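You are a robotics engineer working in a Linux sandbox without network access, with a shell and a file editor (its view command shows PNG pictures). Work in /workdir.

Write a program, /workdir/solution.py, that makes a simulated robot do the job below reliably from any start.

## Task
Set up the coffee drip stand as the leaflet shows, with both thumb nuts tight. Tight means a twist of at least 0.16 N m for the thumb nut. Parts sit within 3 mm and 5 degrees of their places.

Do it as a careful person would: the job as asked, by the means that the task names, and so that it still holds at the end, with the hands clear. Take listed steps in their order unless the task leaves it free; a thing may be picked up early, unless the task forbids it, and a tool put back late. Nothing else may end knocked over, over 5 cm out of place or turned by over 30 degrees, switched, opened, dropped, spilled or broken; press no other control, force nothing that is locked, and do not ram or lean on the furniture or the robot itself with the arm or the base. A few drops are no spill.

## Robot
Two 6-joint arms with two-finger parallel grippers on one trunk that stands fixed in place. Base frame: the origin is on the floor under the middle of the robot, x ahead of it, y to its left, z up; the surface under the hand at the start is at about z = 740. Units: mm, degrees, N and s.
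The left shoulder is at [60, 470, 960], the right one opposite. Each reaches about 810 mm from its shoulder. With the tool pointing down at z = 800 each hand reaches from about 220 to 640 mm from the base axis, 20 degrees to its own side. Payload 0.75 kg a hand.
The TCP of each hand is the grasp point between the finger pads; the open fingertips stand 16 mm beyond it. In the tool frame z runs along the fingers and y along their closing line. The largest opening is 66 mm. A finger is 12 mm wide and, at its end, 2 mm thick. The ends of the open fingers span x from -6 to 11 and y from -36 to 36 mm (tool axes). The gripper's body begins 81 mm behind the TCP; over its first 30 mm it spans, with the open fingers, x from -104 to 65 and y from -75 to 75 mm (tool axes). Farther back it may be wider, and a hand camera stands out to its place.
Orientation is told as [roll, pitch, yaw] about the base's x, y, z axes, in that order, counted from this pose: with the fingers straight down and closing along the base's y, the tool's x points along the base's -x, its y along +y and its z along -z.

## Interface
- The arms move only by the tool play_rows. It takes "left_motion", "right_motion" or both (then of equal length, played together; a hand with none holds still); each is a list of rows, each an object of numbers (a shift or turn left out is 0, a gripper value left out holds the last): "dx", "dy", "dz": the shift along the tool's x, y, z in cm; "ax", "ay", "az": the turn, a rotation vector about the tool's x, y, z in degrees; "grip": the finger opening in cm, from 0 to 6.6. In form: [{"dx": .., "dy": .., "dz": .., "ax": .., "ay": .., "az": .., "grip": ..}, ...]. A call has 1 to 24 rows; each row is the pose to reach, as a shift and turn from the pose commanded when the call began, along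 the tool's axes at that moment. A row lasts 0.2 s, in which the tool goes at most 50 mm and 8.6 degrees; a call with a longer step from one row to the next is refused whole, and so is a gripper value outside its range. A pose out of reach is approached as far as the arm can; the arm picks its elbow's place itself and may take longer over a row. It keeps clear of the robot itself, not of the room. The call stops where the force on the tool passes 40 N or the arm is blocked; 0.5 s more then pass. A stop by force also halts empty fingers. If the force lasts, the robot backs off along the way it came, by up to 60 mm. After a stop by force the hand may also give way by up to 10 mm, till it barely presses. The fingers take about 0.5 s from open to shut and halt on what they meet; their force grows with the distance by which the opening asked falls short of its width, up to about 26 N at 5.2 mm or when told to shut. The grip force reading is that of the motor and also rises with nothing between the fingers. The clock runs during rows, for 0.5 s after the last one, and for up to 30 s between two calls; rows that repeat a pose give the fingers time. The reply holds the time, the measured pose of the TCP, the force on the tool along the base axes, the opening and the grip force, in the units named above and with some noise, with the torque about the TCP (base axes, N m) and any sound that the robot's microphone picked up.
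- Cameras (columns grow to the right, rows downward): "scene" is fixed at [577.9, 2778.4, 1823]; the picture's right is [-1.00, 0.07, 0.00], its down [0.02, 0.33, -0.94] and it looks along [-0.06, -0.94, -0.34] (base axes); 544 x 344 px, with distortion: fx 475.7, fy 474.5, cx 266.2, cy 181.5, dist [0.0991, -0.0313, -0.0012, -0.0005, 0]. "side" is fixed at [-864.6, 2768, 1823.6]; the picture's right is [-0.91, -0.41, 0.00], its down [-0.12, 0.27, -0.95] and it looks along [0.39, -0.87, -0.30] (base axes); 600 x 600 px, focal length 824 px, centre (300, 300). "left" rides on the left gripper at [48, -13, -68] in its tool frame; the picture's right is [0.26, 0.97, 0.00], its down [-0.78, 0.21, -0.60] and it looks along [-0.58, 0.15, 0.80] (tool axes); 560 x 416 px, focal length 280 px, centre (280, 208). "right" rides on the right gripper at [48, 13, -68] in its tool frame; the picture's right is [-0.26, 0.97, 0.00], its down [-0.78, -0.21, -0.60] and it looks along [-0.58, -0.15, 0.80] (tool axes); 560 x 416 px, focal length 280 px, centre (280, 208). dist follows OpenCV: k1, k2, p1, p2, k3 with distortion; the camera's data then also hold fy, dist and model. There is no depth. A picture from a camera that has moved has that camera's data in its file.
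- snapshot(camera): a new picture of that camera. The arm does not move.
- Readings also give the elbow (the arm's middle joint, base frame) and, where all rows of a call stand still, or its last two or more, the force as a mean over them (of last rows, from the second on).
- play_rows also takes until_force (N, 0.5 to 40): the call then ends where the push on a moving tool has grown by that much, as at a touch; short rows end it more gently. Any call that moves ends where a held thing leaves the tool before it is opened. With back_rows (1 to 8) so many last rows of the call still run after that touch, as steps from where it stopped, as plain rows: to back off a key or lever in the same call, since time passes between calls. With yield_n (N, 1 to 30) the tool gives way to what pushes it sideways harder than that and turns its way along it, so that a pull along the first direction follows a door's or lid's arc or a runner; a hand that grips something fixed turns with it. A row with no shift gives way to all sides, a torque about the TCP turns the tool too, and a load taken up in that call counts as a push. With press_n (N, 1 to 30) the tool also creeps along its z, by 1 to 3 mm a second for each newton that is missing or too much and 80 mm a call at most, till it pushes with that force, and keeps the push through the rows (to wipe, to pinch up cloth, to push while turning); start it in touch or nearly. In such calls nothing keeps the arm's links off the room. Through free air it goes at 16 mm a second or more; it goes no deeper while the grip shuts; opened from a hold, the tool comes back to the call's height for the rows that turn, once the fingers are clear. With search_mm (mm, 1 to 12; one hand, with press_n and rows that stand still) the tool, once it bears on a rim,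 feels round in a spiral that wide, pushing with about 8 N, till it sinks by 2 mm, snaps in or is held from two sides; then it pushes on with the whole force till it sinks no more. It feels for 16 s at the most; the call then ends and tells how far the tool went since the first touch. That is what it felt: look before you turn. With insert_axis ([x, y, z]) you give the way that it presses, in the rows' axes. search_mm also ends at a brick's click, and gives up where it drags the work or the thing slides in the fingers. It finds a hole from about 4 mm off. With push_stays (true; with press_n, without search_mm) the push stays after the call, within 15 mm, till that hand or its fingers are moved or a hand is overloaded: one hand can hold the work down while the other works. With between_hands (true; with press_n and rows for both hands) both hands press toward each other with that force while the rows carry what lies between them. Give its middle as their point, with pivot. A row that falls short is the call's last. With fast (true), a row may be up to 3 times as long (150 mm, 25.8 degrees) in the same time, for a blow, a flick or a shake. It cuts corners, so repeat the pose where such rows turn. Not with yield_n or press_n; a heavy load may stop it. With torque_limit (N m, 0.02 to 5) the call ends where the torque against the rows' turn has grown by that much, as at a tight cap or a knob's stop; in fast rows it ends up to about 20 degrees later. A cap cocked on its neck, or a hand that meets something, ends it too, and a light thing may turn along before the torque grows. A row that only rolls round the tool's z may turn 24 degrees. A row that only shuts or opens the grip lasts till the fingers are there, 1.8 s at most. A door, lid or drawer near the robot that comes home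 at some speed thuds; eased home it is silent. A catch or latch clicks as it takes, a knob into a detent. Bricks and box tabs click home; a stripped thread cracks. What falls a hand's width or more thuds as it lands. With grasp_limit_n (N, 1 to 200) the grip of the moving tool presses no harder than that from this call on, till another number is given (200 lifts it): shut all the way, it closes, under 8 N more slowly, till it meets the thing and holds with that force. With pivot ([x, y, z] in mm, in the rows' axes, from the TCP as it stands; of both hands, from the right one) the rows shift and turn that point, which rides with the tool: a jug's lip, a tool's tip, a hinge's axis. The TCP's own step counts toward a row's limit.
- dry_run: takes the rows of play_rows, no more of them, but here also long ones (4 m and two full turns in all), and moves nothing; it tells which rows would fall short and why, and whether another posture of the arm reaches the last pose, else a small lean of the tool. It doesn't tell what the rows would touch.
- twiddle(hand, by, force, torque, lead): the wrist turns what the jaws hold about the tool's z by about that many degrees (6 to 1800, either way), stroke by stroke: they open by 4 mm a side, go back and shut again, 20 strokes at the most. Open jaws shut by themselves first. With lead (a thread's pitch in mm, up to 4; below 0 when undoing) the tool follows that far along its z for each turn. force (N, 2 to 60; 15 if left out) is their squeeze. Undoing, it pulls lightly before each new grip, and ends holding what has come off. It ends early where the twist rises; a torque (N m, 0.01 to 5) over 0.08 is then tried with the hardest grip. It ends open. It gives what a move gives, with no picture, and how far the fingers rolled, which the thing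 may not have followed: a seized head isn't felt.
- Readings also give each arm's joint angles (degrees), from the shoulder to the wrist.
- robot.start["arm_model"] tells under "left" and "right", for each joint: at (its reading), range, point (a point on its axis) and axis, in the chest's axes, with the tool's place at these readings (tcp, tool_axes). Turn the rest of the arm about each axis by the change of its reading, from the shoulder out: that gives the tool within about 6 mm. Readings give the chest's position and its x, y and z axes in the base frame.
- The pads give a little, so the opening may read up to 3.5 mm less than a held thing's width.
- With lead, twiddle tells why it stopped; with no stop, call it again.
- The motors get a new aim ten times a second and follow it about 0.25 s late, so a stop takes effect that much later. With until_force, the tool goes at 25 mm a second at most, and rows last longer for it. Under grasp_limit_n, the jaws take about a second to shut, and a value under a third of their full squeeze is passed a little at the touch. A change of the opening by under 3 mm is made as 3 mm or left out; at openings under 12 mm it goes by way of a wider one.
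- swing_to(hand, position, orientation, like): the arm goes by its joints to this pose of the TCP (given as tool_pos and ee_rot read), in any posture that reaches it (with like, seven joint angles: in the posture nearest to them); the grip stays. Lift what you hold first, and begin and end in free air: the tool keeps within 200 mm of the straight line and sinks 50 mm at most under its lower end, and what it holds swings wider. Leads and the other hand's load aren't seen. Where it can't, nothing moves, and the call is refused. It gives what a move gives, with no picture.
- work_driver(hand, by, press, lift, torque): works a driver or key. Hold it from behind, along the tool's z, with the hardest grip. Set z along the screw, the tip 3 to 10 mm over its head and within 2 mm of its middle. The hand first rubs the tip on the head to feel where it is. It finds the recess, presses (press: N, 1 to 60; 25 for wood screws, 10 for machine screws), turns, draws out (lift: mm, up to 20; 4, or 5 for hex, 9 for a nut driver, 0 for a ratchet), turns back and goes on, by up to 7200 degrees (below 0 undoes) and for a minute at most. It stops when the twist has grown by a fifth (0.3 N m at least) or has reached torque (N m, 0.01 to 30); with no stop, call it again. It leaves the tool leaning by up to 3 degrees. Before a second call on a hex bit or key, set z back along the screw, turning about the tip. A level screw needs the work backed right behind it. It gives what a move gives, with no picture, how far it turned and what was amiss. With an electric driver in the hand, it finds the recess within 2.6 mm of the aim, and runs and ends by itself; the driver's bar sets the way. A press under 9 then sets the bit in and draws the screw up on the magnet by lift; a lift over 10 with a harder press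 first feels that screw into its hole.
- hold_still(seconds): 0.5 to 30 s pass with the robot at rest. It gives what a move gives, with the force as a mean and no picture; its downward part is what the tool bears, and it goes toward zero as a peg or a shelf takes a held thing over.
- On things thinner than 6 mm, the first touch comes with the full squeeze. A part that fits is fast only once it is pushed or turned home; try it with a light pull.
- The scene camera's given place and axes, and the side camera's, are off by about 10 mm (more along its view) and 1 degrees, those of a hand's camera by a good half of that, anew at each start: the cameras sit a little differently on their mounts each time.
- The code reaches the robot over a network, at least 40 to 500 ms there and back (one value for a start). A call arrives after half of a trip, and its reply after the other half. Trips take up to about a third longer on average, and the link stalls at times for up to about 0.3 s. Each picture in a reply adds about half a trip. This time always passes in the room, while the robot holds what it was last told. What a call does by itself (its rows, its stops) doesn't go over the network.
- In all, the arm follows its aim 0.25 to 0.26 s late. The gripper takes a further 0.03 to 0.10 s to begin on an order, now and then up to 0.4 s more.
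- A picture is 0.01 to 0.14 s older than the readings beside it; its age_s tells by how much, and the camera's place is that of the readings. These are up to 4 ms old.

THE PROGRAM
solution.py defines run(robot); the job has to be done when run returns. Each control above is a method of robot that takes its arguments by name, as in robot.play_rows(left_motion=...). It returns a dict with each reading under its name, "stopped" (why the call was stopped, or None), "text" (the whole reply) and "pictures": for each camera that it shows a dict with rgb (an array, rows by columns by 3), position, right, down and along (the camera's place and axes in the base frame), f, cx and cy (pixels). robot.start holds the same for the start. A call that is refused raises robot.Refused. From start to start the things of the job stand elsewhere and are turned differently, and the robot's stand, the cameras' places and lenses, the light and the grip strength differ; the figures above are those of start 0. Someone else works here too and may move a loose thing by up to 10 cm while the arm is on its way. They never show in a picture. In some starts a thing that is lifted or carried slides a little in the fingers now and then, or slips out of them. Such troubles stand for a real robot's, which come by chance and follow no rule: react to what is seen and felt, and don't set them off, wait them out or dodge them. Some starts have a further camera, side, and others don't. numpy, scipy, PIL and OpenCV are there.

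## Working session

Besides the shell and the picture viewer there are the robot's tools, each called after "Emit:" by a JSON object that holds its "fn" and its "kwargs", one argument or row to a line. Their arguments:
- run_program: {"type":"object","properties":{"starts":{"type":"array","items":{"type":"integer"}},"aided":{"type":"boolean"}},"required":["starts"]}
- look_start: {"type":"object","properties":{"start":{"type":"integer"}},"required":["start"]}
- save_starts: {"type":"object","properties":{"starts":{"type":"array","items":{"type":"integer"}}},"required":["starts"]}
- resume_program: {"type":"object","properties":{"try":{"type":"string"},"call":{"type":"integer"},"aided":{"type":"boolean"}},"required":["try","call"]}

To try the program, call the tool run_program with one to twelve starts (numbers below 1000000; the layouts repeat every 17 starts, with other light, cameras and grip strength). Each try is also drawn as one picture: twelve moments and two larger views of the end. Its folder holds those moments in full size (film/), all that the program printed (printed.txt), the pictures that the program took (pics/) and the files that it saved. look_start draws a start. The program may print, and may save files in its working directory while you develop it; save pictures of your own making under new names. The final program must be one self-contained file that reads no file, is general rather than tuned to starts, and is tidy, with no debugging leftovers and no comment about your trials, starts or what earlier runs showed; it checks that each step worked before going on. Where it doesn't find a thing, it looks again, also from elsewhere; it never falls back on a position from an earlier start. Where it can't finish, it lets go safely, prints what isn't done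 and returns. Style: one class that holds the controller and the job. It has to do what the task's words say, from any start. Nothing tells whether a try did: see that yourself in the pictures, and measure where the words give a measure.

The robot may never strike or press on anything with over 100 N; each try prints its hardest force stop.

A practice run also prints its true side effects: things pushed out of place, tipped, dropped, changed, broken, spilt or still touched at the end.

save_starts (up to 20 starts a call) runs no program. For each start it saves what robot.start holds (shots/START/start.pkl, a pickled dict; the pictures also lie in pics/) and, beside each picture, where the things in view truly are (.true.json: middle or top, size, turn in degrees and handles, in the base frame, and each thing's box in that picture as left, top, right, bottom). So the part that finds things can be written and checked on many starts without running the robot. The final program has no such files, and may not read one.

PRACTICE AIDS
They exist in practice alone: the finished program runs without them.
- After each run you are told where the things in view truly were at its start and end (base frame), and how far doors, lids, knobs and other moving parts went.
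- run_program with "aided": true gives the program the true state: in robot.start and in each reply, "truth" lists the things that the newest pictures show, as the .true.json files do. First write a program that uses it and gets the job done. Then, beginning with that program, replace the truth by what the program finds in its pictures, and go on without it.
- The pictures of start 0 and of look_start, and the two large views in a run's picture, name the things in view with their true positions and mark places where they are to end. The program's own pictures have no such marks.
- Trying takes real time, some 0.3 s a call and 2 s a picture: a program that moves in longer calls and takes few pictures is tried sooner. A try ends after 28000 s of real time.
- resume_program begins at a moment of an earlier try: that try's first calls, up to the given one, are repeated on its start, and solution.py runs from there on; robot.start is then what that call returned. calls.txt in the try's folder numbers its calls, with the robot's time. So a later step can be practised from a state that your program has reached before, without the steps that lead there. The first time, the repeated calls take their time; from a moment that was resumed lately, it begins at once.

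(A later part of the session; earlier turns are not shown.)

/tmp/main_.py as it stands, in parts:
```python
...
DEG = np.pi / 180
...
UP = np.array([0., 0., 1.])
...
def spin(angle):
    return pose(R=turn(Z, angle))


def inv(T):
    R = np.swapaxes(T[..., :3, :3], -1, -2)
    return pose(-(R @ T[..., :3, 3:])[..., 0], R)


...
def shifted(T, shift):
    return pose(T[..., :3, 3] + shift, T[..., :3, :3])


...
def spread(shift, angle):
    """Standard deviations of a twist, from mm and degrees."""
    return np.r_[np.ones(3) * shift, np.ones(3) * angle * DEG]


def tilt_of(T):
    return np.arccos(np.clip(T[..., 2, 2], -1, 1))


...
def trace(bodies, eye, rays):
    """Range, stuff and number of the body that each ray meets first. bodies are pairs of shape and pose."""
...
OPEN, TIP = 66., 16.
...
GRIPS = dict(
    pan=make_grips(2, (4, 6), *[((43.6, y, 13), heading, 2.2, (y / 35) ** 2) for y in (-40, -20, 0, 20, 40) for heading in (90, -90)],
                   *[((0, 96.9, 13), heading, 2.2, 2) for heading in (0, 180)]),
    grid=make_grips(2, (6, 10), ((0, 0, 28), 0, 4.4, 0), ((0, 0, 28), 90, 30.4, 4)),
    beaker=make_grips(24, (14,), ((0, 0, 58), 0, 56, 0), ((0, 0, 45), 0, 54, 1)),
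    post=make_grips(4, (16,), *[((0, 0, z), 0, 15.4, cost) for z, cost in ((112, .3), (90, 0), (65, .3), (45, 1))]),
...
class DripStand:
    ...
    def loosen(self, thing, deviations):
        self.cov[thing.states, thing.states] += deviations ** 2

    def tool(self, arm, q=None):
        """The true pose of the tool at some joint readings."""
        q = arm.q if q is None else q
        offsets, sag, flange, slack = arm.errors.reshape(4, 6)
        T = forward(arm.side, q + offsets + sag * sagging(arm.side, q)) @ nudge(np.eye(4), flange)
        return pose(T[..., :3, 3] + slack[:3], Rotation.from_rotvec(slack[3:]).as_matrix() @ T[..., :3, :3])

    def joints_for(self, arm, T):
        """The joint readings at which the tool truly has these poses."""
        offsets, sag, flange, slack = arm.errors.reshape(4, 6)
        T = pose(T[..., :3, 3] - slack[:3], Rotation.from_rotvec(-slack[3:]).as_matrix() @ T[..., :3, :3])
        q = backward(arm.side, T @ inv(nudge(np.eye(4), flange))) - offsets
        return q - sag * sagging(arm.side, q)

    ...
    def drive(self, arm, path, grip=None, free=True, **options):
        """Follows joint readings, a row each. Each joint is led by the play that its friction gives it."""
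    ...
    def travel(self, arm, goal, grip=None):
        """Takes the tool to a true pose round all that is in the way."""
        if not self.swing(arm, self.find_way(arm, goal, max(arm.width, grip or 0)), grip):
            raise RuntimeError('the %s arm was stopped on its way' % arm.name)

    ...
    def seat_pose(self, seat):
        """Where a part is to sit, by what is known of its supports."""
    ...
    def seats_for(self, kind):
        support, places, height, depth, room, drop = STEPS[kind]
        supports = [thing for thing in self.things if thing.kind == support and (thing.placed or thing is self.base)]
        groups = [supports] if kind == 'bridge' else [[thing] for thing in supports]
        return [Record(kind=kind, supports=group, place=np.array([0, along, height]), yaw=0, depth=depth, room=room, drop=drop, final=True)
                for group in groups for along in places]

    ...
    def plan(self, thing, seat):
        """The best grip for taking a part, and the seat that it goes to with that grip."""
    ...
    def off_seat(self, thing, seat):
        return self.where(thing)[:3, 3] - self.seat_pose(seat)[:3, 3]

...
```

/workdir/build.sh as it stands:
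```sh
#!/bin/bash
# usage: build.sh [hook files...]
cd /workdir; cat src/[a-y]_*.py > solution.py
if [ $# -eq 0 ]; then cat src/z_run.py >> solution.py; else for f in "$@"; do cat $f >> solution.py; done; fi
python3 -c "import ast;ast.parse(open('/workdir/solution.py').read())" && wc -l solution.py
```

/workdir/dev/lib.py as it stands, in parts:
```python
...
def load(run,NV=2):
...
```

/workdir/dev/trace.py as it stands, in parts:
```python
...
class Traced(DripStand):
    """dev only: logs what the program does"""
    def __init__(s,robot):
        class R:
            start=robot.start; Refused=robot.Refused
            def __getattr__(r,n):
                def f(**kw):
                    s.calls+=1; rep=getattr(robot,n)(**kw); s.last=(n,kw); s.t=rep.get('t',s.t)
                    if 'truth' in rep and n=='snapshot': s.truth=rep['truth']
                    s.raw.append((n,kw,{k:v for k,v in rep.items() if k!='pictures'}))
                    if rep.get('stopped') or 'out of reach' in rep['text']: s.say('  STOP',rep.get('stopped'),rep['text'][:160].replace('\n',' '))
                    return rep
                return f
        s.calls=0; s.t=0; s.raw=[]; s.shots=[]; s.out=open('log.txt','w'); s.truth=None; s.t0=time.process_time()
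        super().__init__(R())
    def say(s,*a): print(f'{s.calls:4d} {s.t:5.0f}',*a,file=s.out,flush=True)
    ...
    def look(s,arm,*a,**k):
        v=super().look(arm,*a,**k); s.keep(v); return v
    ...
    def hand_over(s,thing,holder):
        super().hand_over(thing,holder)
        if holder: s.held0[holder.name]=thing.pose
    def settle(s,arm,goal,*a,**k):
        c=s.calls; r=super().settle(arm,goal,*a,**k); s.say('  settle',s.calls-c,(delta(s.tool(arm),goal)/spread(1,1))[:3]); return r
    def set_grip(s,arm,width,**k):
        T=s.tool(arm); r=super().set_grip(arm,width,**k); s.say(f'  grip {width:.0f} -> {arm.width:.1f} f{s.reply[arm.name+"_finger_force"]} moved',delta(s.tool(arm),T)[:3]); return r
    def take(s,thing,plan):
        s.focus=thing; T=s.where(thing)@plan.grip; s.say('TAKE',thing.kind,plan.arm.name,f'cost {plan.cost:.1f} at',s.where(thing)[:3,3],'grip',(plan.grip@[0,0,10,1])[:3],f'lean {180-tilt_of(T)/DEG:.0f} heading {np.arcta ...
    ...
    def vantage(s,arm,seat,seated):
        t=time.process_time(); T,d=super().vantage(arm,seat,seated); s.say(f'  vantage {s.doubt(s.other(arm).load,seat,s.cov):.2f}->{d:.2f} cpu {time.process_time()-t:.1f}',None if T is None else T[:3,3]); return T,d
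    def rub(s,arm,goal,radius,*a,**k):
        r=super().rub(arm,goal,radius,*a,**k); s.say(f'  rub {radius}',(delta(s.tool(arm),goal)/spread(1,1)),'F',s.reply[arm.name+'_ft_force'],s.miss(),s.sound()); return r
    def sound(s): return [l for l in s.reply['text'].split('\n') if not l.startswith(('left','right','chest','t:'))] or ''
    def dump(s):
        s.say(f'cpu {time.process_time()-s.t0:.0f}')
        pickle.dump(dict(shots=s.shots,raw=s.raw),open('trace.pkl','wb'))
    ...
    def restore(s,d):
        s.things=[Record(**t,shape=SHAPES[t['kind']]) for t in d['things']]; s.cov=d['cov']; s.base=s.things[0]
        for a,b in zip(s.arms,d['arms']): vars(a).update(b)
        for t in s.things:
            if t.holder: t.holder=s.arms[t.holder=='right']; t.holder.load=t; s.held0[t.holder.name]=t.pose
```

Emit:
{"fn": "resume_program", "kwargs": {
  "try": "013_start37",
  "call": 286
}}

```text
start 37: the program crashed; ended at 478 s after 0 calls; force stops 0; side effects: none; picture: runs/014_start37/film.png
truly, at the start (base frame, mm): drip pan middle [532.0, 305.0, 757.0], turned -90.0 degrees; drip grid middle [538.0, -275.0, 766.0], turned -90.0 degrees; stand bridge middle [318.0, 15.0, 762.0], turned -90.0 degrees; coffee brush middle [320.0, -360.0, 787.0], turned -90.0 degrees; coffee beaker middle [422.0, 230.0, 785.0], turned -90.0 degrees; filter cup middle [430.0, -195.0, 777.0], turned -90.0 degrees; press disc middle [340.0, -190.0, 767.0], turned -90.0 degrees; filter lid middle [288.0, -271.0, 761.0], turned -55.0 degrees; stand post middle [380.0, 415.0, 825.0], turned -90.0 degrees; coffee beaker middle [422.0, 320.0, 785.0], turned -90.0 degrees; filter cup middle [430.0, -283.0, 777.0], turned -90.0 degrees; press disc middle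 [383.0, -404.0, 767.0], turned -161.0 degrees; filter lid middle [299.0, 422.0, 761.0], turned -107.0 degrees; stand post middle [445.0, 415.0, 825.0], turned -90.0 degrees; thumb nut middle [282.0, 283.0, 755.0], turned 145.0 degrees; thumb nut middle [305.0, 226.0, 755.0], turned 39.0 degrees
truly, at the end (base frame, mm): drip pan middle [462.0, 15.0, 775.0], turned -90.0 degrees; drip grid middle [465.0, 15.0, 789.0], turned -90.0 degrees; stand bridge middle [460.0, 16.0, 902.0], turned -90.0 degrees; coffee brush middle [320.0, -360.0, 787.0], turned -90.0 degrees; coffee beaker middle [465.0, -36.0, 823.0], turned -62.0 degrees; filter cup middle [430.0, -195.0, 777.0], turned -90.0 degrees; press disc middle [340.0, -190.0, 767.0], turned -90.0 degrees; filter lid middle [288.0, -271.0, 761.0], turned -55.0 degrees; stand post middle [462.0, 145.0, 843.0], turned 0.0 degrees; coffee beaker middle [465.0, 66.0, 823.0], turned -151.0 degrees; filter cup middle [430.0, -283.0, 777.0], turned -90.0 degrees; press disc middle [383.0, -404.0, 767.0], turned -161.0 degrees; filter lid middle [299.0, 422.0, 761.0], turned -107.0 degrees; stand post middle [461.0, -115.0, 843.0], turned 90.0 degrees; thumb nut middle [282.0, 283.0, 755.0], turned 145.0 degrees; thumb nut middle [305.0, 226.0, 755.0], turned 39.0 degrees
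Traceback (most recent call last):
  File "solution.py", line 1431, in run
    j=Traced(robot)
  File "solution.py", line 1382, in __init__
    super().__init__(R())
    ~~~~~~~~~~~~~~~~^^^^^
  File "solution.py", line 792, in __init__
    self.arms = [self.make_arm('left', 1), self.make_arm('right', -1)]
                 ~~~~~~~~~~~~~^^^^^^^^^^^
  File "solution.py", line 799, in make_arm
    picture = self.robot.start['pictures'][name]
              ~~~~~~~~~~~~~~~~~~~~~~~~~~~~^^^^^^
KeyError: 'left'
```

```bash
cd /workdir; ls runs | tail -2; cat runs/014*/log.txt | sed -e 's/| hand [a-z]* \[[^]]*\]//' | cut -c1-420 | head -70
```

```text
013_start37
014_start37
```

```bash
cd /workdir; python3 - <<'EOF'
s=open('/workdir/dev/trace.py').read()
s=s.replace("""        s.calls=0; s.t=0; s.raw=[]""","""        if len(robot.start.get('pictures',{}))<2:
            R.start=dict(robot.hold_still(seconds=.5),pictures={n:robot.snapshot(camera=n)['pictures'][n] for n in('left','right')})
        s.calls=0; s.t=0; s.raw=[]""")
open('/workdir/dev/trace.py','w').write(s)
EOF
./build.sh dev/trace.py dev/hook5.py
```

```text
1457 solution.py
```

Emit:
{"fn": "resume_program", "kwargs": {
  "try": "013_start37",
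  "call": 286
}}

```text
start 37: the program ran to its end; ended at 577 s after 58 calls; force stops 0; side effects: none; picture: runs/015_start37/film.png
truly, at the start (base frame, mm): drip pan middle [532.0, 305.0, 757.0], turned -90.0 degrees; drip grid middle [538.0, -275.0, 766.0], turned -90.0 degrees; stand bridge middle [318.0, 15.0, 762.0], turned -90.0 degrees; coffee brush middle [320.0, -360.0, 787.0], turned -90.0 degrees; coffee beaker middle [422.0, 230.0, 785.0], turned -90.0 degrees; filter cup middle [430.0, -195.0, 777.0], turned -90.0 degrees; press disc middle [340.0, -190.0, 767.0], turned -90.0 degrees; filter lid middle [288.0, -271.0, 761.0], turned -55.0 degrees; stand post middle [380.0, 415.0, 825.0], turned -90.0 degrees; coffee beaker middle [422.0, 320.0, 785.0], turned -90.0 degrees; filter cup middle [430.0, -283.0, 777.0], turned -90.0 degrees; press disc middle [383.0, -404.0, 767.0], turned -161.0 degrees; filter lid middle [299.0, 422.0, 761.0], turned -107.0 degrees; stand post middle [445.0, 415.0, 825.0], turned -90.0 degrees; thumb nut middle [282.0, 283.0, 755.0], turned 145.0 degrees; thumb nut middle [305.0, 226.0, 755.0], turned 39.0 degrees
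truly, at the end (base frame, mm): drip pan middle [462.0, 15.0, 775.0], turned -90.0 degrees; drip grid middle [465.0, 15.0, 789.0], turned -90.0 degrees; stand bridge middle [461.0, 15.0, 902.0], turned -91.0 degrees; coffee brush middle [320.0, -360.0, 787.0], turned -90.0 degrees; filter cup middle [430.0, -195.0, 777.0], turned -90.0 degrees; press disc middle [340.0, -190.0, 767.0], turned -90.0 degrees; filter lid middle [288.0, -271.0, 761.0], turned -55.0 degrees; stand post middle [462.0, 145.0, 843.0], turned 0.0 degrees; coffee beaker middle [465.0, 66.0, 823.0], turned -151.0 degrees; filter cup middle [430.0, -283.0, 777.0], turned -90.0 degrees; press disc middle [383.0, -404.0, 767.0], turned -161.0 degrees; filter lid middle [299.0, 422.0, 761.0], turned -107.0 degrees; stand post middle [461.0, -115.0, 843.0], turned 90.0 degrees; thumb nut middle [282.0, 283.0, 755.0], turned 145.0 degrees; thumb nut middle [462.0, 145.0, 921.0], turned -57.0 degrees; stand plinth middle [461.0, 15.0, 769.0], turned -90.0 degrees
```

```bash
cd /workdir; ls runs | tail -1; cat runs/015*/log.txt | sed -e 's/| hand [a-z]* \[[^]]*\]//' | cut -c1-480 | head -70
```

```text
015_start37
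   0     0 TAKE nut left cost 0.0 at [308.9 227.9 747.8] grip [ 0.5  0.  10.5] lean 0 heading -90
   4   490   look l base:0.61/72 nut:0.59/66 
   5   492   settle 1 [-0.   0.9 -0.8]
   7   493   look l base:0.48/20 nut:0.74/62 
  10   497   settle 3 [ 0.2  0.5 -0. ]
  11   498   grip 0 -> 26.4 f33.0 moved [ 0.  -0.8 -0. ]
  14   501   look l *nut:0.38/39  
  16   508   settle 1 [ 0.5 -0.1 -1.9]
  18   509   look l base:0.71/289 *nut:0.30/35  | off [ 0.5  0.  23.9] tilt 0.2 sd 1.78
  18   509   vantage 1.78->1.32 cpu 0.4 [ 496.4   17.4 1000.2]
  22   517   look r post:0.23/13 *nut:0.63/19  | off [ 1.2  0.2 25.2] tilt 0.1 sd 1.27
  22   517   vantage 1.27->1.19 cpu 0.4 [ 483.1  -16.7 1027.4]
  25   521   look r post:0.56/20 *nut:0.71/14  | off [ 1.2  0.2 25.4] tilt 0.1 sd 1.13
  26   522   settle 1 [0.1 0.1 0.9]
  28   524   look r post:0.45/20 *nut:0.68/16  | off [ 0.1  0.  17.1] tilt 0.2 sd 1.05
  29   525   rub 0 [ 0.9  0.2 -0.   0.1 -0.  -0. ] F [-3.2, 3.2, -2.9] | off [0.9 0.2 7. ] tilt 0.1 sd 1.05 
  31   526   look r *nut:0.75/15  | off [0.9 0.1 7.2] tilt 0.2 sd 1.00
  32   532   rub 1.5 [ 0.2  0.6  0.9 -0.1 -0.1  0. ] F [-2.7, 2.7, -1.7] | off [0.3 0.5 6.9] tilt 0.1 sd 1.00 
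  34   533   look r *nut:0.73/14  | off [0.3 0.6 7. ] tilt 0.1 sd 0.97
  35   555   STOP the grip shut on nothing t: 554.8 left_tool_pos: [466.0, 142.2, 946.0] left_ee_rot: [-0.9, 1.4, 176.1] left_ft_force: [-3.8, 3.0, -0.7] left_mean force: [-3.09, 2.58, -0.95] left_ft_tor
  37   556   look r post:0.04/13 nut:0.01/22 
  37   556 TW  [ 3.8 -2.1 40. ] nut [ 5.1 -2.5 19.7] tilt 1.3 [-0.03, -0.13, -0.01] [-3.8, 3.0, -0.7] 0.0
  38   558   STOP the jaws are shut, and hold nothing t: 558.2 left_tool_pos: [466.0, 142.1, 946.1] left_ee_rot: [-0.9, 1.4, 176.1] left_ft_force: [-2.5, 2.4, -1.0] left_mean force: [-2.37, 2.17, -0.64] left_ft_tor
  40   559   look r post:0.04/13 nut:0.03/20 
  40   559 TW  [ 3.8 -2.3 40. ] nut [ 5.1 -2.5 19.7] tilt 1.3 [-0.07, -0.09, -0.02] [-2.5, 2.4, -1.0] 0.0
  41   562   STOP the jaws are shut, and hold nothing t: 561.6 left_tool_pos: [465.9, 142.0, 946.0] left_ee_rot: [-0.9, 1.4, 176.1] left_ft_force: [-2.1, 1.6, -0.1] left_mean force: [-2.19, 1.58, -0.54] left_ft_tor
  43   563   look r post:0.03/13 nut:0.02/19 
  43   563 TW  [ 3.8 -2.3 39.9] nut [ 5.1 -2.5 19.7] tilt 1.3 [0.0, -0.08, -0.01] [-2.1, 1.6, -0.1] 0.0
  44   565   STOP the jaws are shut, and hold nothing t: 565.0 left_tool_pos: [465.9, 141.9, 945.9] left_ee_rot: [-0.9, 1.4, 176.1] left_ft_force: [-1.7, 0.5, 0.2] left_mean force: [-1.73, 1.49, -0.33] left_ft_torq
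  46   566   look r post:0.01/13 nut:0.14/18 
  46   566 TW  [ 3.8 -2.4 39.8] nut [ 5.2 -2.5 19.7] tilt 1.3 [0.01, -0.1, -0.06] [-1.7, 0.5, 0.2] 0.0
  47   569   STOP the jaws are shut, and hold nothing t: 568.7 left_tool_pos: [465.8, 141.9, 945.8] left_ee_rot: [-0.9, 1.3, 176.1] left_ft_force: [-0.9, 0.3, -0.2] left_mean force: [-1.29, 1.28, -0.2] left_ft_torq
  49   570   look r post:0.07/13 nut:0.35/16 
  49   570 TW  [ 3.7 -2.5 39.7] nut [ 5.2 -2.5 19.7] tilt 1.3 [-0.06, -0.07, -0.02] [-0.9, 0.3, -0.2] 0.0
  50   572   STOP the jaws are shut, and hold nothing t: 572.1 left_tool_pos: [465.8, 141.8, 945.7] left_ee_rot: [-0.9, 1.3, 176.1] left_ft_force: [-2.3, 0.4, -1.0] left_mean force: [-1.29, 1.02, -0.25] left_ft_tor
  52   573   look r post:0.14/13 nut:0.50/17 
  52   573 TW  [ 3.2 -2.6 39.7] nut [ 1.4 -2.9  8.9] tilt 4.0 [-0.05, -0.02, 0.01] [-2.3, 0.4, -1.0] 0.0
  53   576   STOP the jaws are shut, and hold nothing t: 575.5 left_tool_pos: [465.8, 141.9, 945.5] left_ee_rot: [-0.9, 1.3, 176.1] left_ft_force: [-0.4, 0.3, 0.3] left_mean force: [-0.26, 0.0, 0.16] left_ft_torque
  55   577   look r nut:0.51/23 
  55   577 TW  [ 3.2 -2.5 39.6] nut [ 1.  -2.9  8.8] tilt 4.2 [0.0, -0.05, -0.02] [-0.4, 0.3, 0.3] 0.0
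  55   577 cpu 4
```

```bash
cd /workdir; grep -l plinth shots/*/pics/*.json | head -3; grep -h -A12 plinth shots/*/pics/*.json | head -20; python3 - <<'EOF'
import pickle
R=pickle.load(open('/workdir/runs/015_start37/trace.pkl','rb'))['raw']
print(R[34][0],R[34][1]); print(R[34][2]['text'])
print(R[33][2].keys()); print(R[32][2]['text'])
EOF
python3 dev/show.py 015 7 14 28 34 37 55 -k 2 -c 140,0,420,260 
```

```text
twiddle {'hand': 'left', 'by': 360, 'force': 12, 'lead': 1.0, 'torque': 0.2}
t: 554.8
left_tool_pos: [466.0, 142.2, 946.0]
left_ee_rot: [-0.9, 1.4, 176.1]
left_ft_force: [-3.8, 3.0, -0.7]
left_mean force: [-3.09, 2.58, -0.95]
left_ft_torque: [-0.03, -0.13, -0.01]
left_width: 0.0
left_finger_force: 0.1
left_joint angles: [39.5, 34.9, 0.0, 60.1, -1.6, 84.3, -144.2]
left_elbow: [230.0, 329.8, 1172.0]
right_tool_pos: [480.5, -21.3, 1026.5]
right_ee_rot: [6.7, -57.2, 90.9]
right_ft_force: [1.1, -0.1, -0.8]
right_mean force: [1.34, 0.96, -0.38]
right_ft_torque: [0.01, -0.03, -0.04]
right_width: 65.6
right_finger_force: 0.1
right_joint angles: [32.3, 37.3, 0.0, 58.1, 56.8, 67.3, -77.3]
right_elbow: [253.9, -346.9, 1162.1]
chest position: [-0.2, -0.0, 959.9]
chest axes: [[1.0, 0.0, 0.0], [0.0, 1.0, 0.0], [0.0, 0.0, 1.0]]
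fingers rolled: 150.0
strokes: 2
stopped: the grip shut on nothing
dict_keys(['stopped', 'text', 'taken'])
t: 532.8
left_tool_pos: [463.6, 143.5, 933.3]
left_ee_rot: [1.4, -0.4, -45.7]
left_ft_force: [-2.7, 1.9, -3.7]
left_mean force: [-2.38, 2.7, -2.6]
left_ft_torque: [-0.07, -0.05, -0.02]
left_width: 26.4
left_finger_force: 32.7
left_joint angles: [39.5, 34.7, 0.0, 62.8, -1.4, 81.9, -6.0]
left_elbow: [230.2, 330.2, 1172.9]
right_tool_pos: [480.5, -21.1, 1024.0]
right_ee_rot: [7.0, -57.0, 90.6]
right_ft_force: [3.1, 2.0, -1.6]
right_mean force: [2.67, 1.38, -0.4]
right_ft_torque: [-0.06, -0.01, 0.04]
right_width: 65.6
right_finger_force: 0.0
right_joint angles: [32.4, 37.6, 0.0, 58.1, 56.8, 67.3, -77.3]
right_elbow: [253.9, -346.8, 1161.0]
chest position: [-0.2, -0.0, 959.9]
chest axes: [[1.0, 0.0, 0.0], [0.0, 1.0, 0.0], [0.0, 0.0, 1.0]]
```

View /workdir/v/a.png

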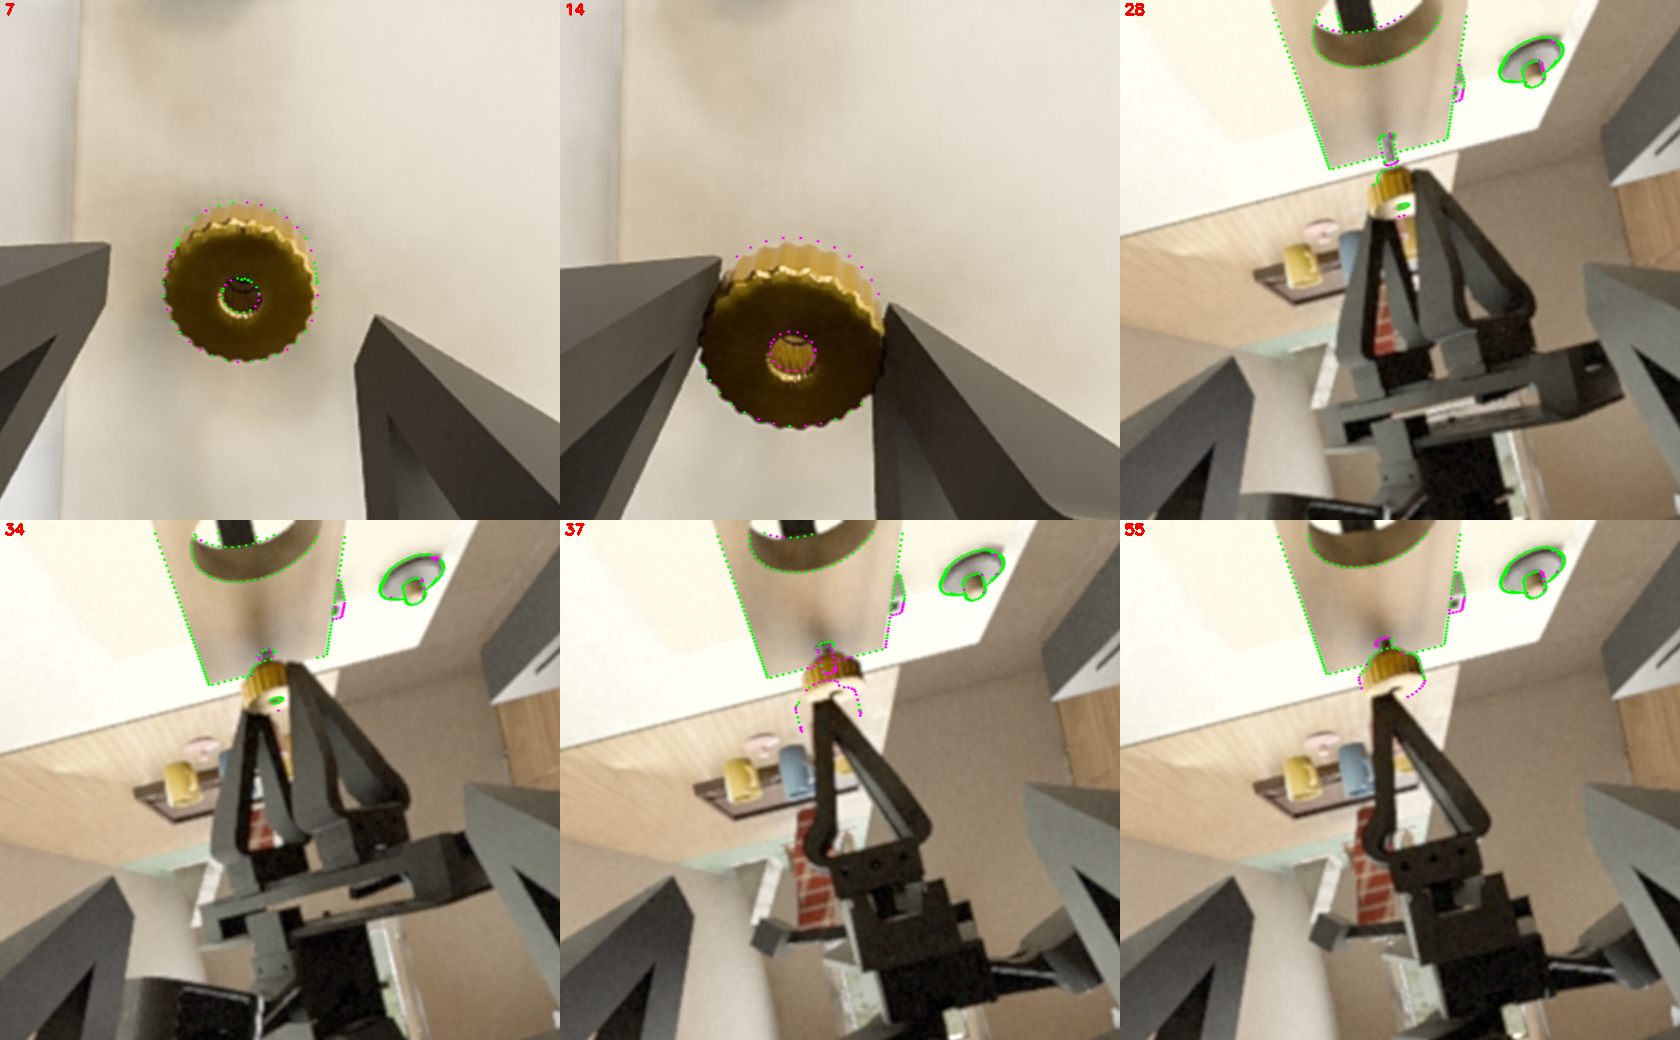

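```bash
cd /workdir; cat > dev/hook6.py <<'EOF'
def run(robot):
    j=Traced(robot)
    try:
        j.restore(pickle.load(open('/workdir/runs/013_start37/bridge.pkl','rb')))
        arm,helper=j.arms
        seat=max(j.seats_for('nut'),key=lambda s:j.seat_pose(s)[1,3])
        p,nut=min([(j.plan(t,seat),t) for t in j.things if t.kind=='nut'],key=lambda x:x[0].cost)
        j.take(nut,p); j.seat=seat
        spins=GRIPS['nut'].spins
        cost=np.abs(j.joints_for(arm,j.seat_pose(seat)@spins@inv(nut.pose))[:,5]-90*DEG)
        tb=spins[cost.argmin()]
        goal=lambda h:shifted(j.seat_pose(seat)@tb,h*UP)@inv(nut.pose)
        j.travel(arm,goal(40)); j.settle(arm,goal(26),4)
        T,left=j.vantage(helper,seat,goal(0)); j.travel(helper,T,OPEN); j.look(helper)
        j.settle(arm,goal(16),.6)
        j.rub(arm,goal(7),0); j.rub(arm,goal(2),0); j.look(helper)
        T0=goal(0); h=j.off_seat(nut,seat)[2]
        j.hand_over(nut,None)
        def at(a,h): return shifted(T0,h*UP)@spin(np.array(a)*DEG)
        def rep(tag): j.say(tag,(j.tool(arm)[:3,3]-T0[:3,3]),f'j6 {arm.q[5]/DEG:.1f}',j.reply['left_ft_torque'],j.reply['left_ft_force'],arm.width,j.reply['left_finger_force'],j.sound())
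        F=8; tight=0
        for k in range(26):
            for a in (0,60,120):
                j.drive(arm,j.joints_for(arm,at(np.linspace(a,a+60,5)[1:],h-1)),free=False); rep(f'turn{k} F{F}')
            h=j.tool(arm)[2,3]-T0[2,3]
            tq=abs(j.reply['left_ft_torque'][2])
            if tight or tq>.12: tight+=1; F=[8,8,12,16,20,26,200,200][tight]
            j.set_grip(arm,37)
            j.drive(arm,j.joints_for(arm,at(np.linspace(180,0,24)[1:],h)),free=False); rep(' back')
            j.loosen(nut,spread([.3,.3,1.5],[.5,.5,0.01])); v=j.look(helper); j.say('   nut',j.off_seat(nut,seat),f'tilt {tilt_of(nut.pose)/DEG:.1f}')
            if tight==7: break
            j.set_grip(arm,0,grasp_limit_n=F); rep(' shut')
    except Exception: j.say(traceback.format_exc()); print(traceback.format_exc()[-300:])
    finally: j.dump()
EOF
./build.sh dev/trace.py dev/hook6.py
```

```text
1465 solution.py
```

Emit:
{"fn": "resume_program", "kwargs": {
  "try": "013_start37",
  "call": 286
}}

```text
start 37: the program ran to its end; ended at 1007 s after 261 calls; force stops 0; side effects: none; picture: runs/016_start37/film.png
truly, at the start (base frame, mm): drip pan middle [532.0, 305.0, 757.0], turned -90.0 degrees; drip grid middle [538.0, -275.0, 766.0], turned -90.0 degrees; stand bridge middle [318.0, 15.0, 762.0], turned -90.0 degrees; coffee brush middle [320.0, -360.0, 787.0], turned -90.0 degrees; coffee beaker middle [422.0, 230.0, 785.0], turned -90.0 degrees; filter cup middle [430.0, -195.0, 777.0], turned -90.0 degrees; press disc middle [340.0, -190.0, 767.0], turned -90.0 degrees; filter lid middle [288.0, -271.0, 761.0], turned -55.0 degrees; stand post middle [380.0, 415.0, 825.0], turned -90.0 degrees; coffee beaker middle [422.0, 320.0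, 785.0], turned -90.0 degrees; filter cup middle [430.0, -283.0, 777.0], turned -90.0 degrees; press disc middle [383.0, -404.0, 767.0], turned -161.0 degrees; filter lid middle [299.0, 422.0, 761.0], turned -107.0 degrees; stand post middle [445.0, 415.0, 825.0], turned -90.0 degrees; thumb nut middle [282.0, 283.0, 755.0], turned 145.0 degrees; thumb nut middle [305.0, 226.0, 755.0], turned 39.0 degrees
truly, at the end (base frame, mm): drip pan middle [464.0, 15.0, 775.0], turned -91.0 degrees; drip grid middle [466.0, 15.0, 789.0], turned -91.0 degrees; stand bridge middle [464.0, 15.0, 902.0], turned -91.0 degrees; coffee brush middle [320.0, -360.0, 787.0], turned -90.0 degrees; coffee beaker middle [465.0, -36.0, 823.0], turned -63.0 degrees; filter cup middle [430.0, -195.0, 777.0], turned -90.0 degrees; press disc middle [340.0, -190.0, 767.0], turned -90.0 degrees; filter lid middle [288.0, -271.0, 761.0], turned -55.0 degrees; stand post middle [466.0, 145.0, 843.0], turned -3.0 degrees; coffee beaker middle [467.0, 66.0, 823.0], turned -152.0 degrees; filter cup middle [430.0, -283.0, 777.0], turned -90.0 degrees; press disc middle [383.0, -404.0, 767.0], turned -161.0 degrees; filter lid middle [299.0, 422.0, 761.0], turned -107.0 degrees; stand post middle [461.0, -115.0, 843.0], turned 89.0 degrees; thumb nut middle [282.0, 283.0, 755.0], turned 145.0 degrees; thumb nut middle [466.0, 145.0, 915.0], turned 71.0 degrees
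```

```bash
cd /workdir; ls runs | tail -1; cat runs/016*/log.txt | grep -v -e ' look' -e back | sed -e 's/| hand [a-z]* \[[^]]*\]//' | cut -c1-180 | head -120
```

```text
016_start37
   0     0 TAKE nut left cost 0.0 at [308.9 227.9 747.8] grip [ 0.5  0.  10.5] lean 0 heading -90
   5   492   settle 1 [ 0.1 -0.1 -0.6]
   8   494   settle 1 [-0.2 -0.2  0.1]
   9   496   grip 0 -> 26.4 f32.8 moved [ 0.1 -0.2  0. ]
  15   509   settle 1 [ 0.1 -0.2 -0.1]
  15   509   vantage 1.97->1.07 cpu 0.4 [ 404.1   40.6 1070.2]
  20   518   settle 2 [-0.2 -0.2 -0.8]
  21   519   rub 0 [-0.6  0.3  1.5 -0.1 -0.  -0. ] F [-7.5, 5.5, -4.0] | off [-0.6  0.3  8.5] tilt 0.1 sd 1.03 
  22   521   rub 0 [ 0.8 -0.8  4.6 -0.3 -0.4 -0. ] F [7.3, -5.8, 7.4] | off [ 0.9 -1.   6.6] tilt 0.5 sd 1.03 
  25   525 turn0 F8 [-0.5 -0.6  6.4] j6 25.1 [-0.03, -0.04, 0.03] [-0.9, -1.2, -1.3] 26.4 32.1 
  26   527 turn0 F8 [-1.4 -0.8  6.4] j6 -34.6 [0.1, 0.1, 0.08] [-0.7, -0.9, -2.2] 26.4 32.5 
  27   530 turn0 F8 [-0.6 -0.1  7.6] j6 -94.7 [-0.18, -0.1, 0.02] [-8.0, 5.4, -3.8] 26.4 32.2 
  28   531   grip 37 -> 37.2 f0.0 moved [ 0.8 -0.1  1.7]
  32   538    nut [ 0.3 -0.3  6.4] tilt 1.0
  33   540   grip 0 -> 26.8 f4.5 moved [ 0.3 -0.6  1.7]
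  33   540  shut [-1.   0.4  7.7] j6 85.0 [-0.1, -0.18, 0.0] [-4.4, 4.3, -0.3] 26.8 4.5 
  34   542 turn1 F8 [-0.8 -0.4  7.4] j6 25.7 [0.02, 0.07, 0.05] [-1.8, 1.7, 1.1] 26.8 9.2 
  35   545 turn1 F8 [-0.8  0.   7.3] j6 -34.4 [-0.01, -0.02, 0.02] [-3.7, 1.9, 0.4] 26.8 9.0 
  36   548 turn1 F8 [-0.1 -0.1  7.1] j6 -94.6 [-0.1, -0.15, 0.08] [-6.1, 3.8, 0.0] 26.8 9.3 
  37   549   grip 37 -> 36.8 f0.0 moved [ 0.2 -0.2  0.4]
  41   556    nut [ 0.1 -0.1  6. ] tilt 1.4
  42   558   grip 0 -> 26.8 f6.7 moved [ 1.2 -0.7  2.7]
  42   558  shut [0.7 0.3 9.4] j6 84.8 [0.12, 0.15, -0.03] [0.7, -0.4, 0.3] 26.8 6.7 
  43   560 turn2 F8 [-0.2 -0.2  9.2] j6 25.5 [-0.28, -0.09, -0.01] [-2.3, 2.7, 0.2] 26.8 6.7 
  44   563 turn2 F8 [ 0.2 -0.9  8.9] j6 -34.3 [0.11, 0.18, 0.05] [6.1, -6.8, 5.7] 26.8 6.7 
  45   566 turn2 F8 [-1.  -0.3  8.5] j6 -94.4 [-0.19, -0.11, 0.05] [-7.6, 6.7, 1.0] 26.8 7.0 
  46   567   grip 37 -> 36.8 f0.1 moved [ 0.1 -0.2  0.3]
  50   574    nut [ 0.  -0.1  5.5] tilt 1.8
  51   576   grip 0 -> 26.8 f6.6 moved [ 0.7 -0.5  0.8]
  51   576  shut [-0.8  0.6  8.1] j6 84.8 [-0.15, -0.15, -0.01] [-5.4, 4.5, 0.2] 26.8 6.6 
  52   578 turn3 F8 [-0.6  0.2  7.9] j6 25.5 [0.02, 0.04, 0.05] [-1.1, 0.9, -0.3] 26.8 6.3 
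  53   581 turn3 F8 [-1.2  0.3  7.8] j6 -34.3 [-0.12, -0.21, 0.04] [-5.6, 5.8, -0.3] 26.8 6.6 
  54   584 turn3 F8 [-1.   0.3  7.6] j6 -94.6 [0.02, -0.06, 0.05] [-4.3, 3.6, 0.4] 26.8 6.6 
  55   585   grip 37 -> 36.8 f0.1 moved [0.9 0.1 3.6]
  59   592    nut [ 0.  -0.1  4.7] tilt 2.0
  60   594   grip 0 -> 26.8 f7.0 moved [-0.2 -0.3  1.1]
  60   594  shut [-0.6  0.5  6.9] j6 84.8 [-0.07, -0.14, 0.01] [-4.2, 3.6, 0.5] 26.8 7.0 
  61   596 turn4 F8 [-1.1  0.6  6.9] j6 25.5 [0.02, 0.0, 0.04] [-3.2, 2.2, -0.3] 26.8 6.7 
  62   599 turn4 F8 [-0.9  0.4  6.6] j6 -34.7 [-0.05, -0.09, 0.01] [-4.9, 4.9, -1.3] 26.8 6.8 
  63   602 turn4 F8 [-0.4  0.1  6.4] j6 -94.5 [-0.01, -0.07, 0.04] [-1.6, 0.5, 0.2] 26.8 6.4 
  64   603   grip 37 -> 36.8 f0.1 moved [0.1 0.  0.2]
  68   610    nut [-0.1  0.   4.3] tilt 2.1
  69   612   grip 0 -> 26.8 f6.7 moved [-0.1 -1.1  1. ]
  69   612  shut [-0.9  0.3  5.4] j6 85.0 [0.22, 0.13, 0.04] [3.6, -2.9, 1.9] 26.8 6.7 
  70   614 turn5 F8 [-0.9  0.4  5.3] j6 25.3 [-0.1, -0.13, 0.05] [-1.4, 1.9, 0.4] 26.8 6.7 
  71   617 turn5 F8 [-0.9  0.3  5.2] j6 -34.4 [-0.1, -0.12, 0.01] [-3.9, 3.8, -0.2] 26.8 7.1 
  72   620 turn5 F8 [-0.1  0.4  5. ] j6 -94.5 [0.01, -0.02, 0.03] [1.1, -1.7, -0.2] 26.8 5.8 
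  73   620   grip 37 -> 36.8 f0.1 moved [-0.   0.   0.1]
  77   628    nut [-0.1  0.   3.9] tilt 2.2
  78   630   grip 0 -> 26.8 f7.1 moved [ 1.  -0.7  1.5]
  78   630  shut [-0.2  0.8  4.9] j6 84.7 [-0.12, -0.16, -0.06] [-4.2, 3.1, -0.3] 26.8 7.1 
  79   632 turn6 F8 [-0.9  0.5  4.9] j6 25.6 [0.05, 0.05, 0.06] [0.3, -1.1, 0.1] 26.8 6.8 
  80   635 turn6 F8 [-0.9  0.6  4.7] j6 -34.5 [0.05, 0.08, 0.05] [-2.5, 0.7, 0.5] 26.8 6.5 
  81   638 turn6 F8 [-1.   0.9  4.9] j6 -94.5 [-0.2, -0.09, 0.03] [-6.3, 6.4, 0.2] 26.8 6.5 
  82   638   grip 37 -> 36.8 f0.0 moved [ 0.1 -0.   0.2]
  86   646    nut [-0.1  0.1  3.4] tilt 2.2
  87   647   grip 0 -> 26.8 f6.4 moved [ 0.7 -0.5  1.5]
  87   647  shut [1. 1. 5.] j6 84.7 [-0.02, -0.08, -0.02] [-2.9, 3.6, -0.2] 26.8 6.4 
  88   650 turn7 F8 [ 0.6 -0.3  4.7] j6 25.5 [0.14, 0.2, 0.04] [5.4, -5.0, 2.3] 26.8 6.7 
  89   653 turn7 F8 [-1.4  0.8  5. ] j6 -34.5 [-0.18, -0.11, 0.02] [-7.1, 5.2, 0.5] 26.8 6.8 
  90   655 turn7 F8 [-1.   0.3  6.1] j6 -94.7 [-0.18, -0.14, 0.03] [-7.3, 5.8, 0.2] 26.8 6.4 
  91   656   grip 37 -> 36.8 f0.1 moved [0.3 0.2 0.3]
  95   664    nut [-0.2  0.1  3. ] tilt 2.4
  96   665   grip 0 -> 27.2 f5.6 moved [ 0.7 -1.   3.1]
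  96   665  shut [-0.3  0.4  7.3] j6 84.9 [0.08, 0.04, 0.0] [-1.0, 1.2, -0.7] 27.2 5.6 
  97   668 turn8 F8 [-0.8  0.2  7.1] j6 25.4 [0.12, 0.16, 0.04] [2.3, -2.3, 1.5] 26.8 5.6 
  98   670 turn8 F8 [-0.4  0.3  7. ] j6 -34.5 [-0.2, -0.13, 0.02] [-3.4, 2.6, 0.1] 26.8 5.8 
  99   673 turn8 F8 [-0.6  0.6  6.8] j6 -94.8 [0.13, 0.06, 0.03] [-5.1, 3.1, -0.8] 26.8 5.8 
 100   674   grip 37 -> 36.8 f0.1 moved [ 0.2 -0.1  0.2]
 104   681    nut [-0.2  0.2  2.3] tilt 2.4
 105   683   grip 0 -> 26.8 f9.4 moved [ 0.7 -0.   0.5]
 105   683  shut [0.6 1.8 5.5] j6 84.8 [-0.05, -0.07, -0.01] [-3.7, 4.0, 0.3] 26.8 9.4 
 106   686 turn9 F8 [-1.3  0.6  5.2] j6 25.5 [-0.14, -0.15, 0.06] [-2.2, 1.2, -0.8] 26.8 9.4 
 107   688 turn9 F8 [-1.2  0.8  5. ] j6 -34.6 [-0.1, -0.18, 0.03] [-5.9, 3.9, -0.1] 26.8 9.6 
 108   691 turn9 F8 [-0.9  0.7  5. ] j6 -94.7 [-0.14, -0.19, 0.03] [-3.1, 1.6, 0.4] 26.8 9.2 
 109   692   grip 37 -> 36.8 f0.0 moved [ 0.  -0.1  0.1]
 113   699    nut [-0.3  0.2  1.9] tilt 2.4
 114   701   grip 0 -> 26.8 f6.0 moved [ 0.6 -0.4  1.7]
 114   701  shut [-0.3  1.3  5.6] j6 84.9 [-0.09, -0.14, 0.01] [-5.6, 4.8, 0.4] 26.8 6.0 
 115   703 turn10 F8 [-1.   0.5  5.4] j6 25.4 [-0.07, -0.1, 0.03] [-5.6, 5.4, -0.1] 26.8 6.6 
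 116   706 turn10 F8 [-0.9  1.1  5.1] j6 -34.4 [-0.2, -0.13, 0.04] [-5.8, 6.6, -0.9] 26.8 6.7 
 117   708 turn10 F8 [-0.5  0.5  4.9] j6 -94.6 [-0.22, -0.17, 0.1] [-6.0, 4.0, -0.2] 26.8 6.3 
 118   710   grip 37 -> 36.8 f0.0 moved [ 0.  -0.1  0.2]
 122   717    nut [-0.3  0.2  1.4] tilt 2.5
 123   718   grip 0 -> 26.8 f6.8 moved [0.3 0.  0.2]
 123   718  shut [-0.1  1.9  3.2] j6 84.9 [0.18, 0.11, 0.01] [0.5, 0.1, -0.1] 26.8 6.8 
 124   721 turn11 F8 [-0.8  0.9  3.6] j6 25.5 [-0.13, -0.19, 0.01] [-7.0, 5.1, 0.7] 26.8 6.4 
 125   724 turn11 F8 [-0.6  0.4  3.4] j6 -34.7 [-0.02, -0.08, 0.05] [-4.2, 2.0, 0.4] 26.8 6.9 
 126   726 turn11 F8 [-0.1  0.5  3.2] j6 -94.6 [-0.04, -0.01, 0.05] [-1.4, 1.8, -0.6] 26.8 6.5 
 127   727   grip 37 -> 36.8 f0.0 moved [0.1 0.  0.1]
 131   734    nut [-0.4  0.2  0.9] tilt 2.5
 132   736   grip 0 -> 26.8 f6.5 moved [ 0.5 -0.2  0.9]
 132   736  shut [-0.2  1.8  3.1] j6 85.0 [-0.14, -0.17, -0.01] [-3.1, 3.7, 0.0] 26.8 6.5 
 133   739 turn12 F8 [-0.1  0.4  3.1] j6 25.2 [0.09, 0.11, 0.01] [0.3, -0.3, -1.0] 26.8 6.9 
 134   742 turn12 F8 [-0.4  1.   3.5] j6 -34.6 [-0.07, -0.07, 0.05] [-5.0, 3.0, 0.3] 27.6 8.9 
 135   744 turn12 F8 [3.6 6.3 3.5] j6 -94.5 [-0.07, -0.02, 0.04] [-3.4, 5.7, -0.6] 24.8 5.5 
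 136   745   grip 37 -> 36.8 f0.1 moved [-2.2 -4.2  2.1]
 140   753    nut [-0.4  0.2  0.6] tilt 2.6
 141   754   grip 0 -> 27.6 f8.5 moved [-0.3 -0.3  1.6]
 141   754  shut [-0.7  0.8  3.2] j6 85.1 [-0.08, -0.12, -0.01] [-6.1, 4.1, 0.4] 27.6 8.5 
 142   757 turn13 F8 [-1.8  0.6  2.6] j6 25.7 [0.11, 0.12, 0.11] [-0.9, 0.3, 0.1] 27.2 7.7 
 143   759 turn13 F8 [ 3.2 12.7  2.9] j6 -34.5 [-0.01, -0.1, 0.05] [-12.0, 15.3, -5.0] 18.0 7.4 
 144   761   STOP stopped in row 3 (left hand): the held thing left the tool; the commanded pose is now the measured one t: 761.3 left_tool_pos: [470.5, 160.3, 930.5] left_ee_rot: 
 144   761 turn13 F8 [ 8.  16.5  3.7] j6 -54.8 [-0.13, -0.08, -0.02] [-3.1, 2.6, -0.2] 9.6 4.3 ['stopped in row 3 (left hand): the held thing left the tool; the commanded pose is n
 145   762   grip 37 -> 37.2 f0.0 moved [-0.9 -1.  -0.1]
 149   770    nut [-0.4  0.2  0.6] tilt 2.6
 150   773   grip 0 -> 0.0 f13.5 moved [ 1.4 -1.6  2.9]
 150   773  shut [ 0.8 -2.5 16.8] j6 85.0 [-0.01, -0.03, -0.04] [1.4, -0.5, -0.3] 0.0 13.5 
 151   776 turn14 F8 [ 0.4 -2.3 14.2] j6 25.4 [-0.07, -0.11, -0.05] [-0.8, 0.4, -1.1] 0.0 12.9 
 152   779 turn14 F8 [ 1.5 -3.1 12.6] j6 -34.6 [-0.01, 0.03, 0.02] [1.2, -0.7, -1.8] 0.0 13.4 
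 153   782 turn14 F8 [ 0.6 -2.1 13.4] j6 -94.8 [-0.06, -0.01, 0.0] [-3.8, 3.7, -2.8] 0.0 12.6 
 154   782   grip 37 -> 36.8 f0.0 moved [0.4 0.1 2. ]
 158   790    nut [-0.4  0.2  0.6] tilt 2.6
 159   793   grip 0 -> 0.0 f16.9 moved [0.8 0.2 2.3]
 159   793  shut [ 0.8 -0.8 26.2] j6 84.8 [0.04, 0.07, 0.0] [0.3, -0.2, 0.1] 0.0 16.9 
 160   796 turn15 F8 [-1.5 -1.4 23. ] j6 25.3 [0.15, 0.04, 0.05] [-0.6, 0.0, -0.7] 0.0 17.6 
 161   798 turn15 F8 [ 0.6 -1.6 22.1] j6 -34.6 [-0.07, -0.07, -0.02] [-1.7, 0.4, -1.6] 0.0 17.4 
 162   801 turn15 F8 [ 0.7 -1.  22. ] j6 -94.6 [-0.14, -0.12, -0.01] [-3.7, 3.2, -2.7] 0.0 17.2 
 163   802   grip 37 -> 36.8 f0.0 moved [-0.4 -0.5  0.1]
 167   810    nut [ 0.5 -0.3  1.4] tilt 2.5
```

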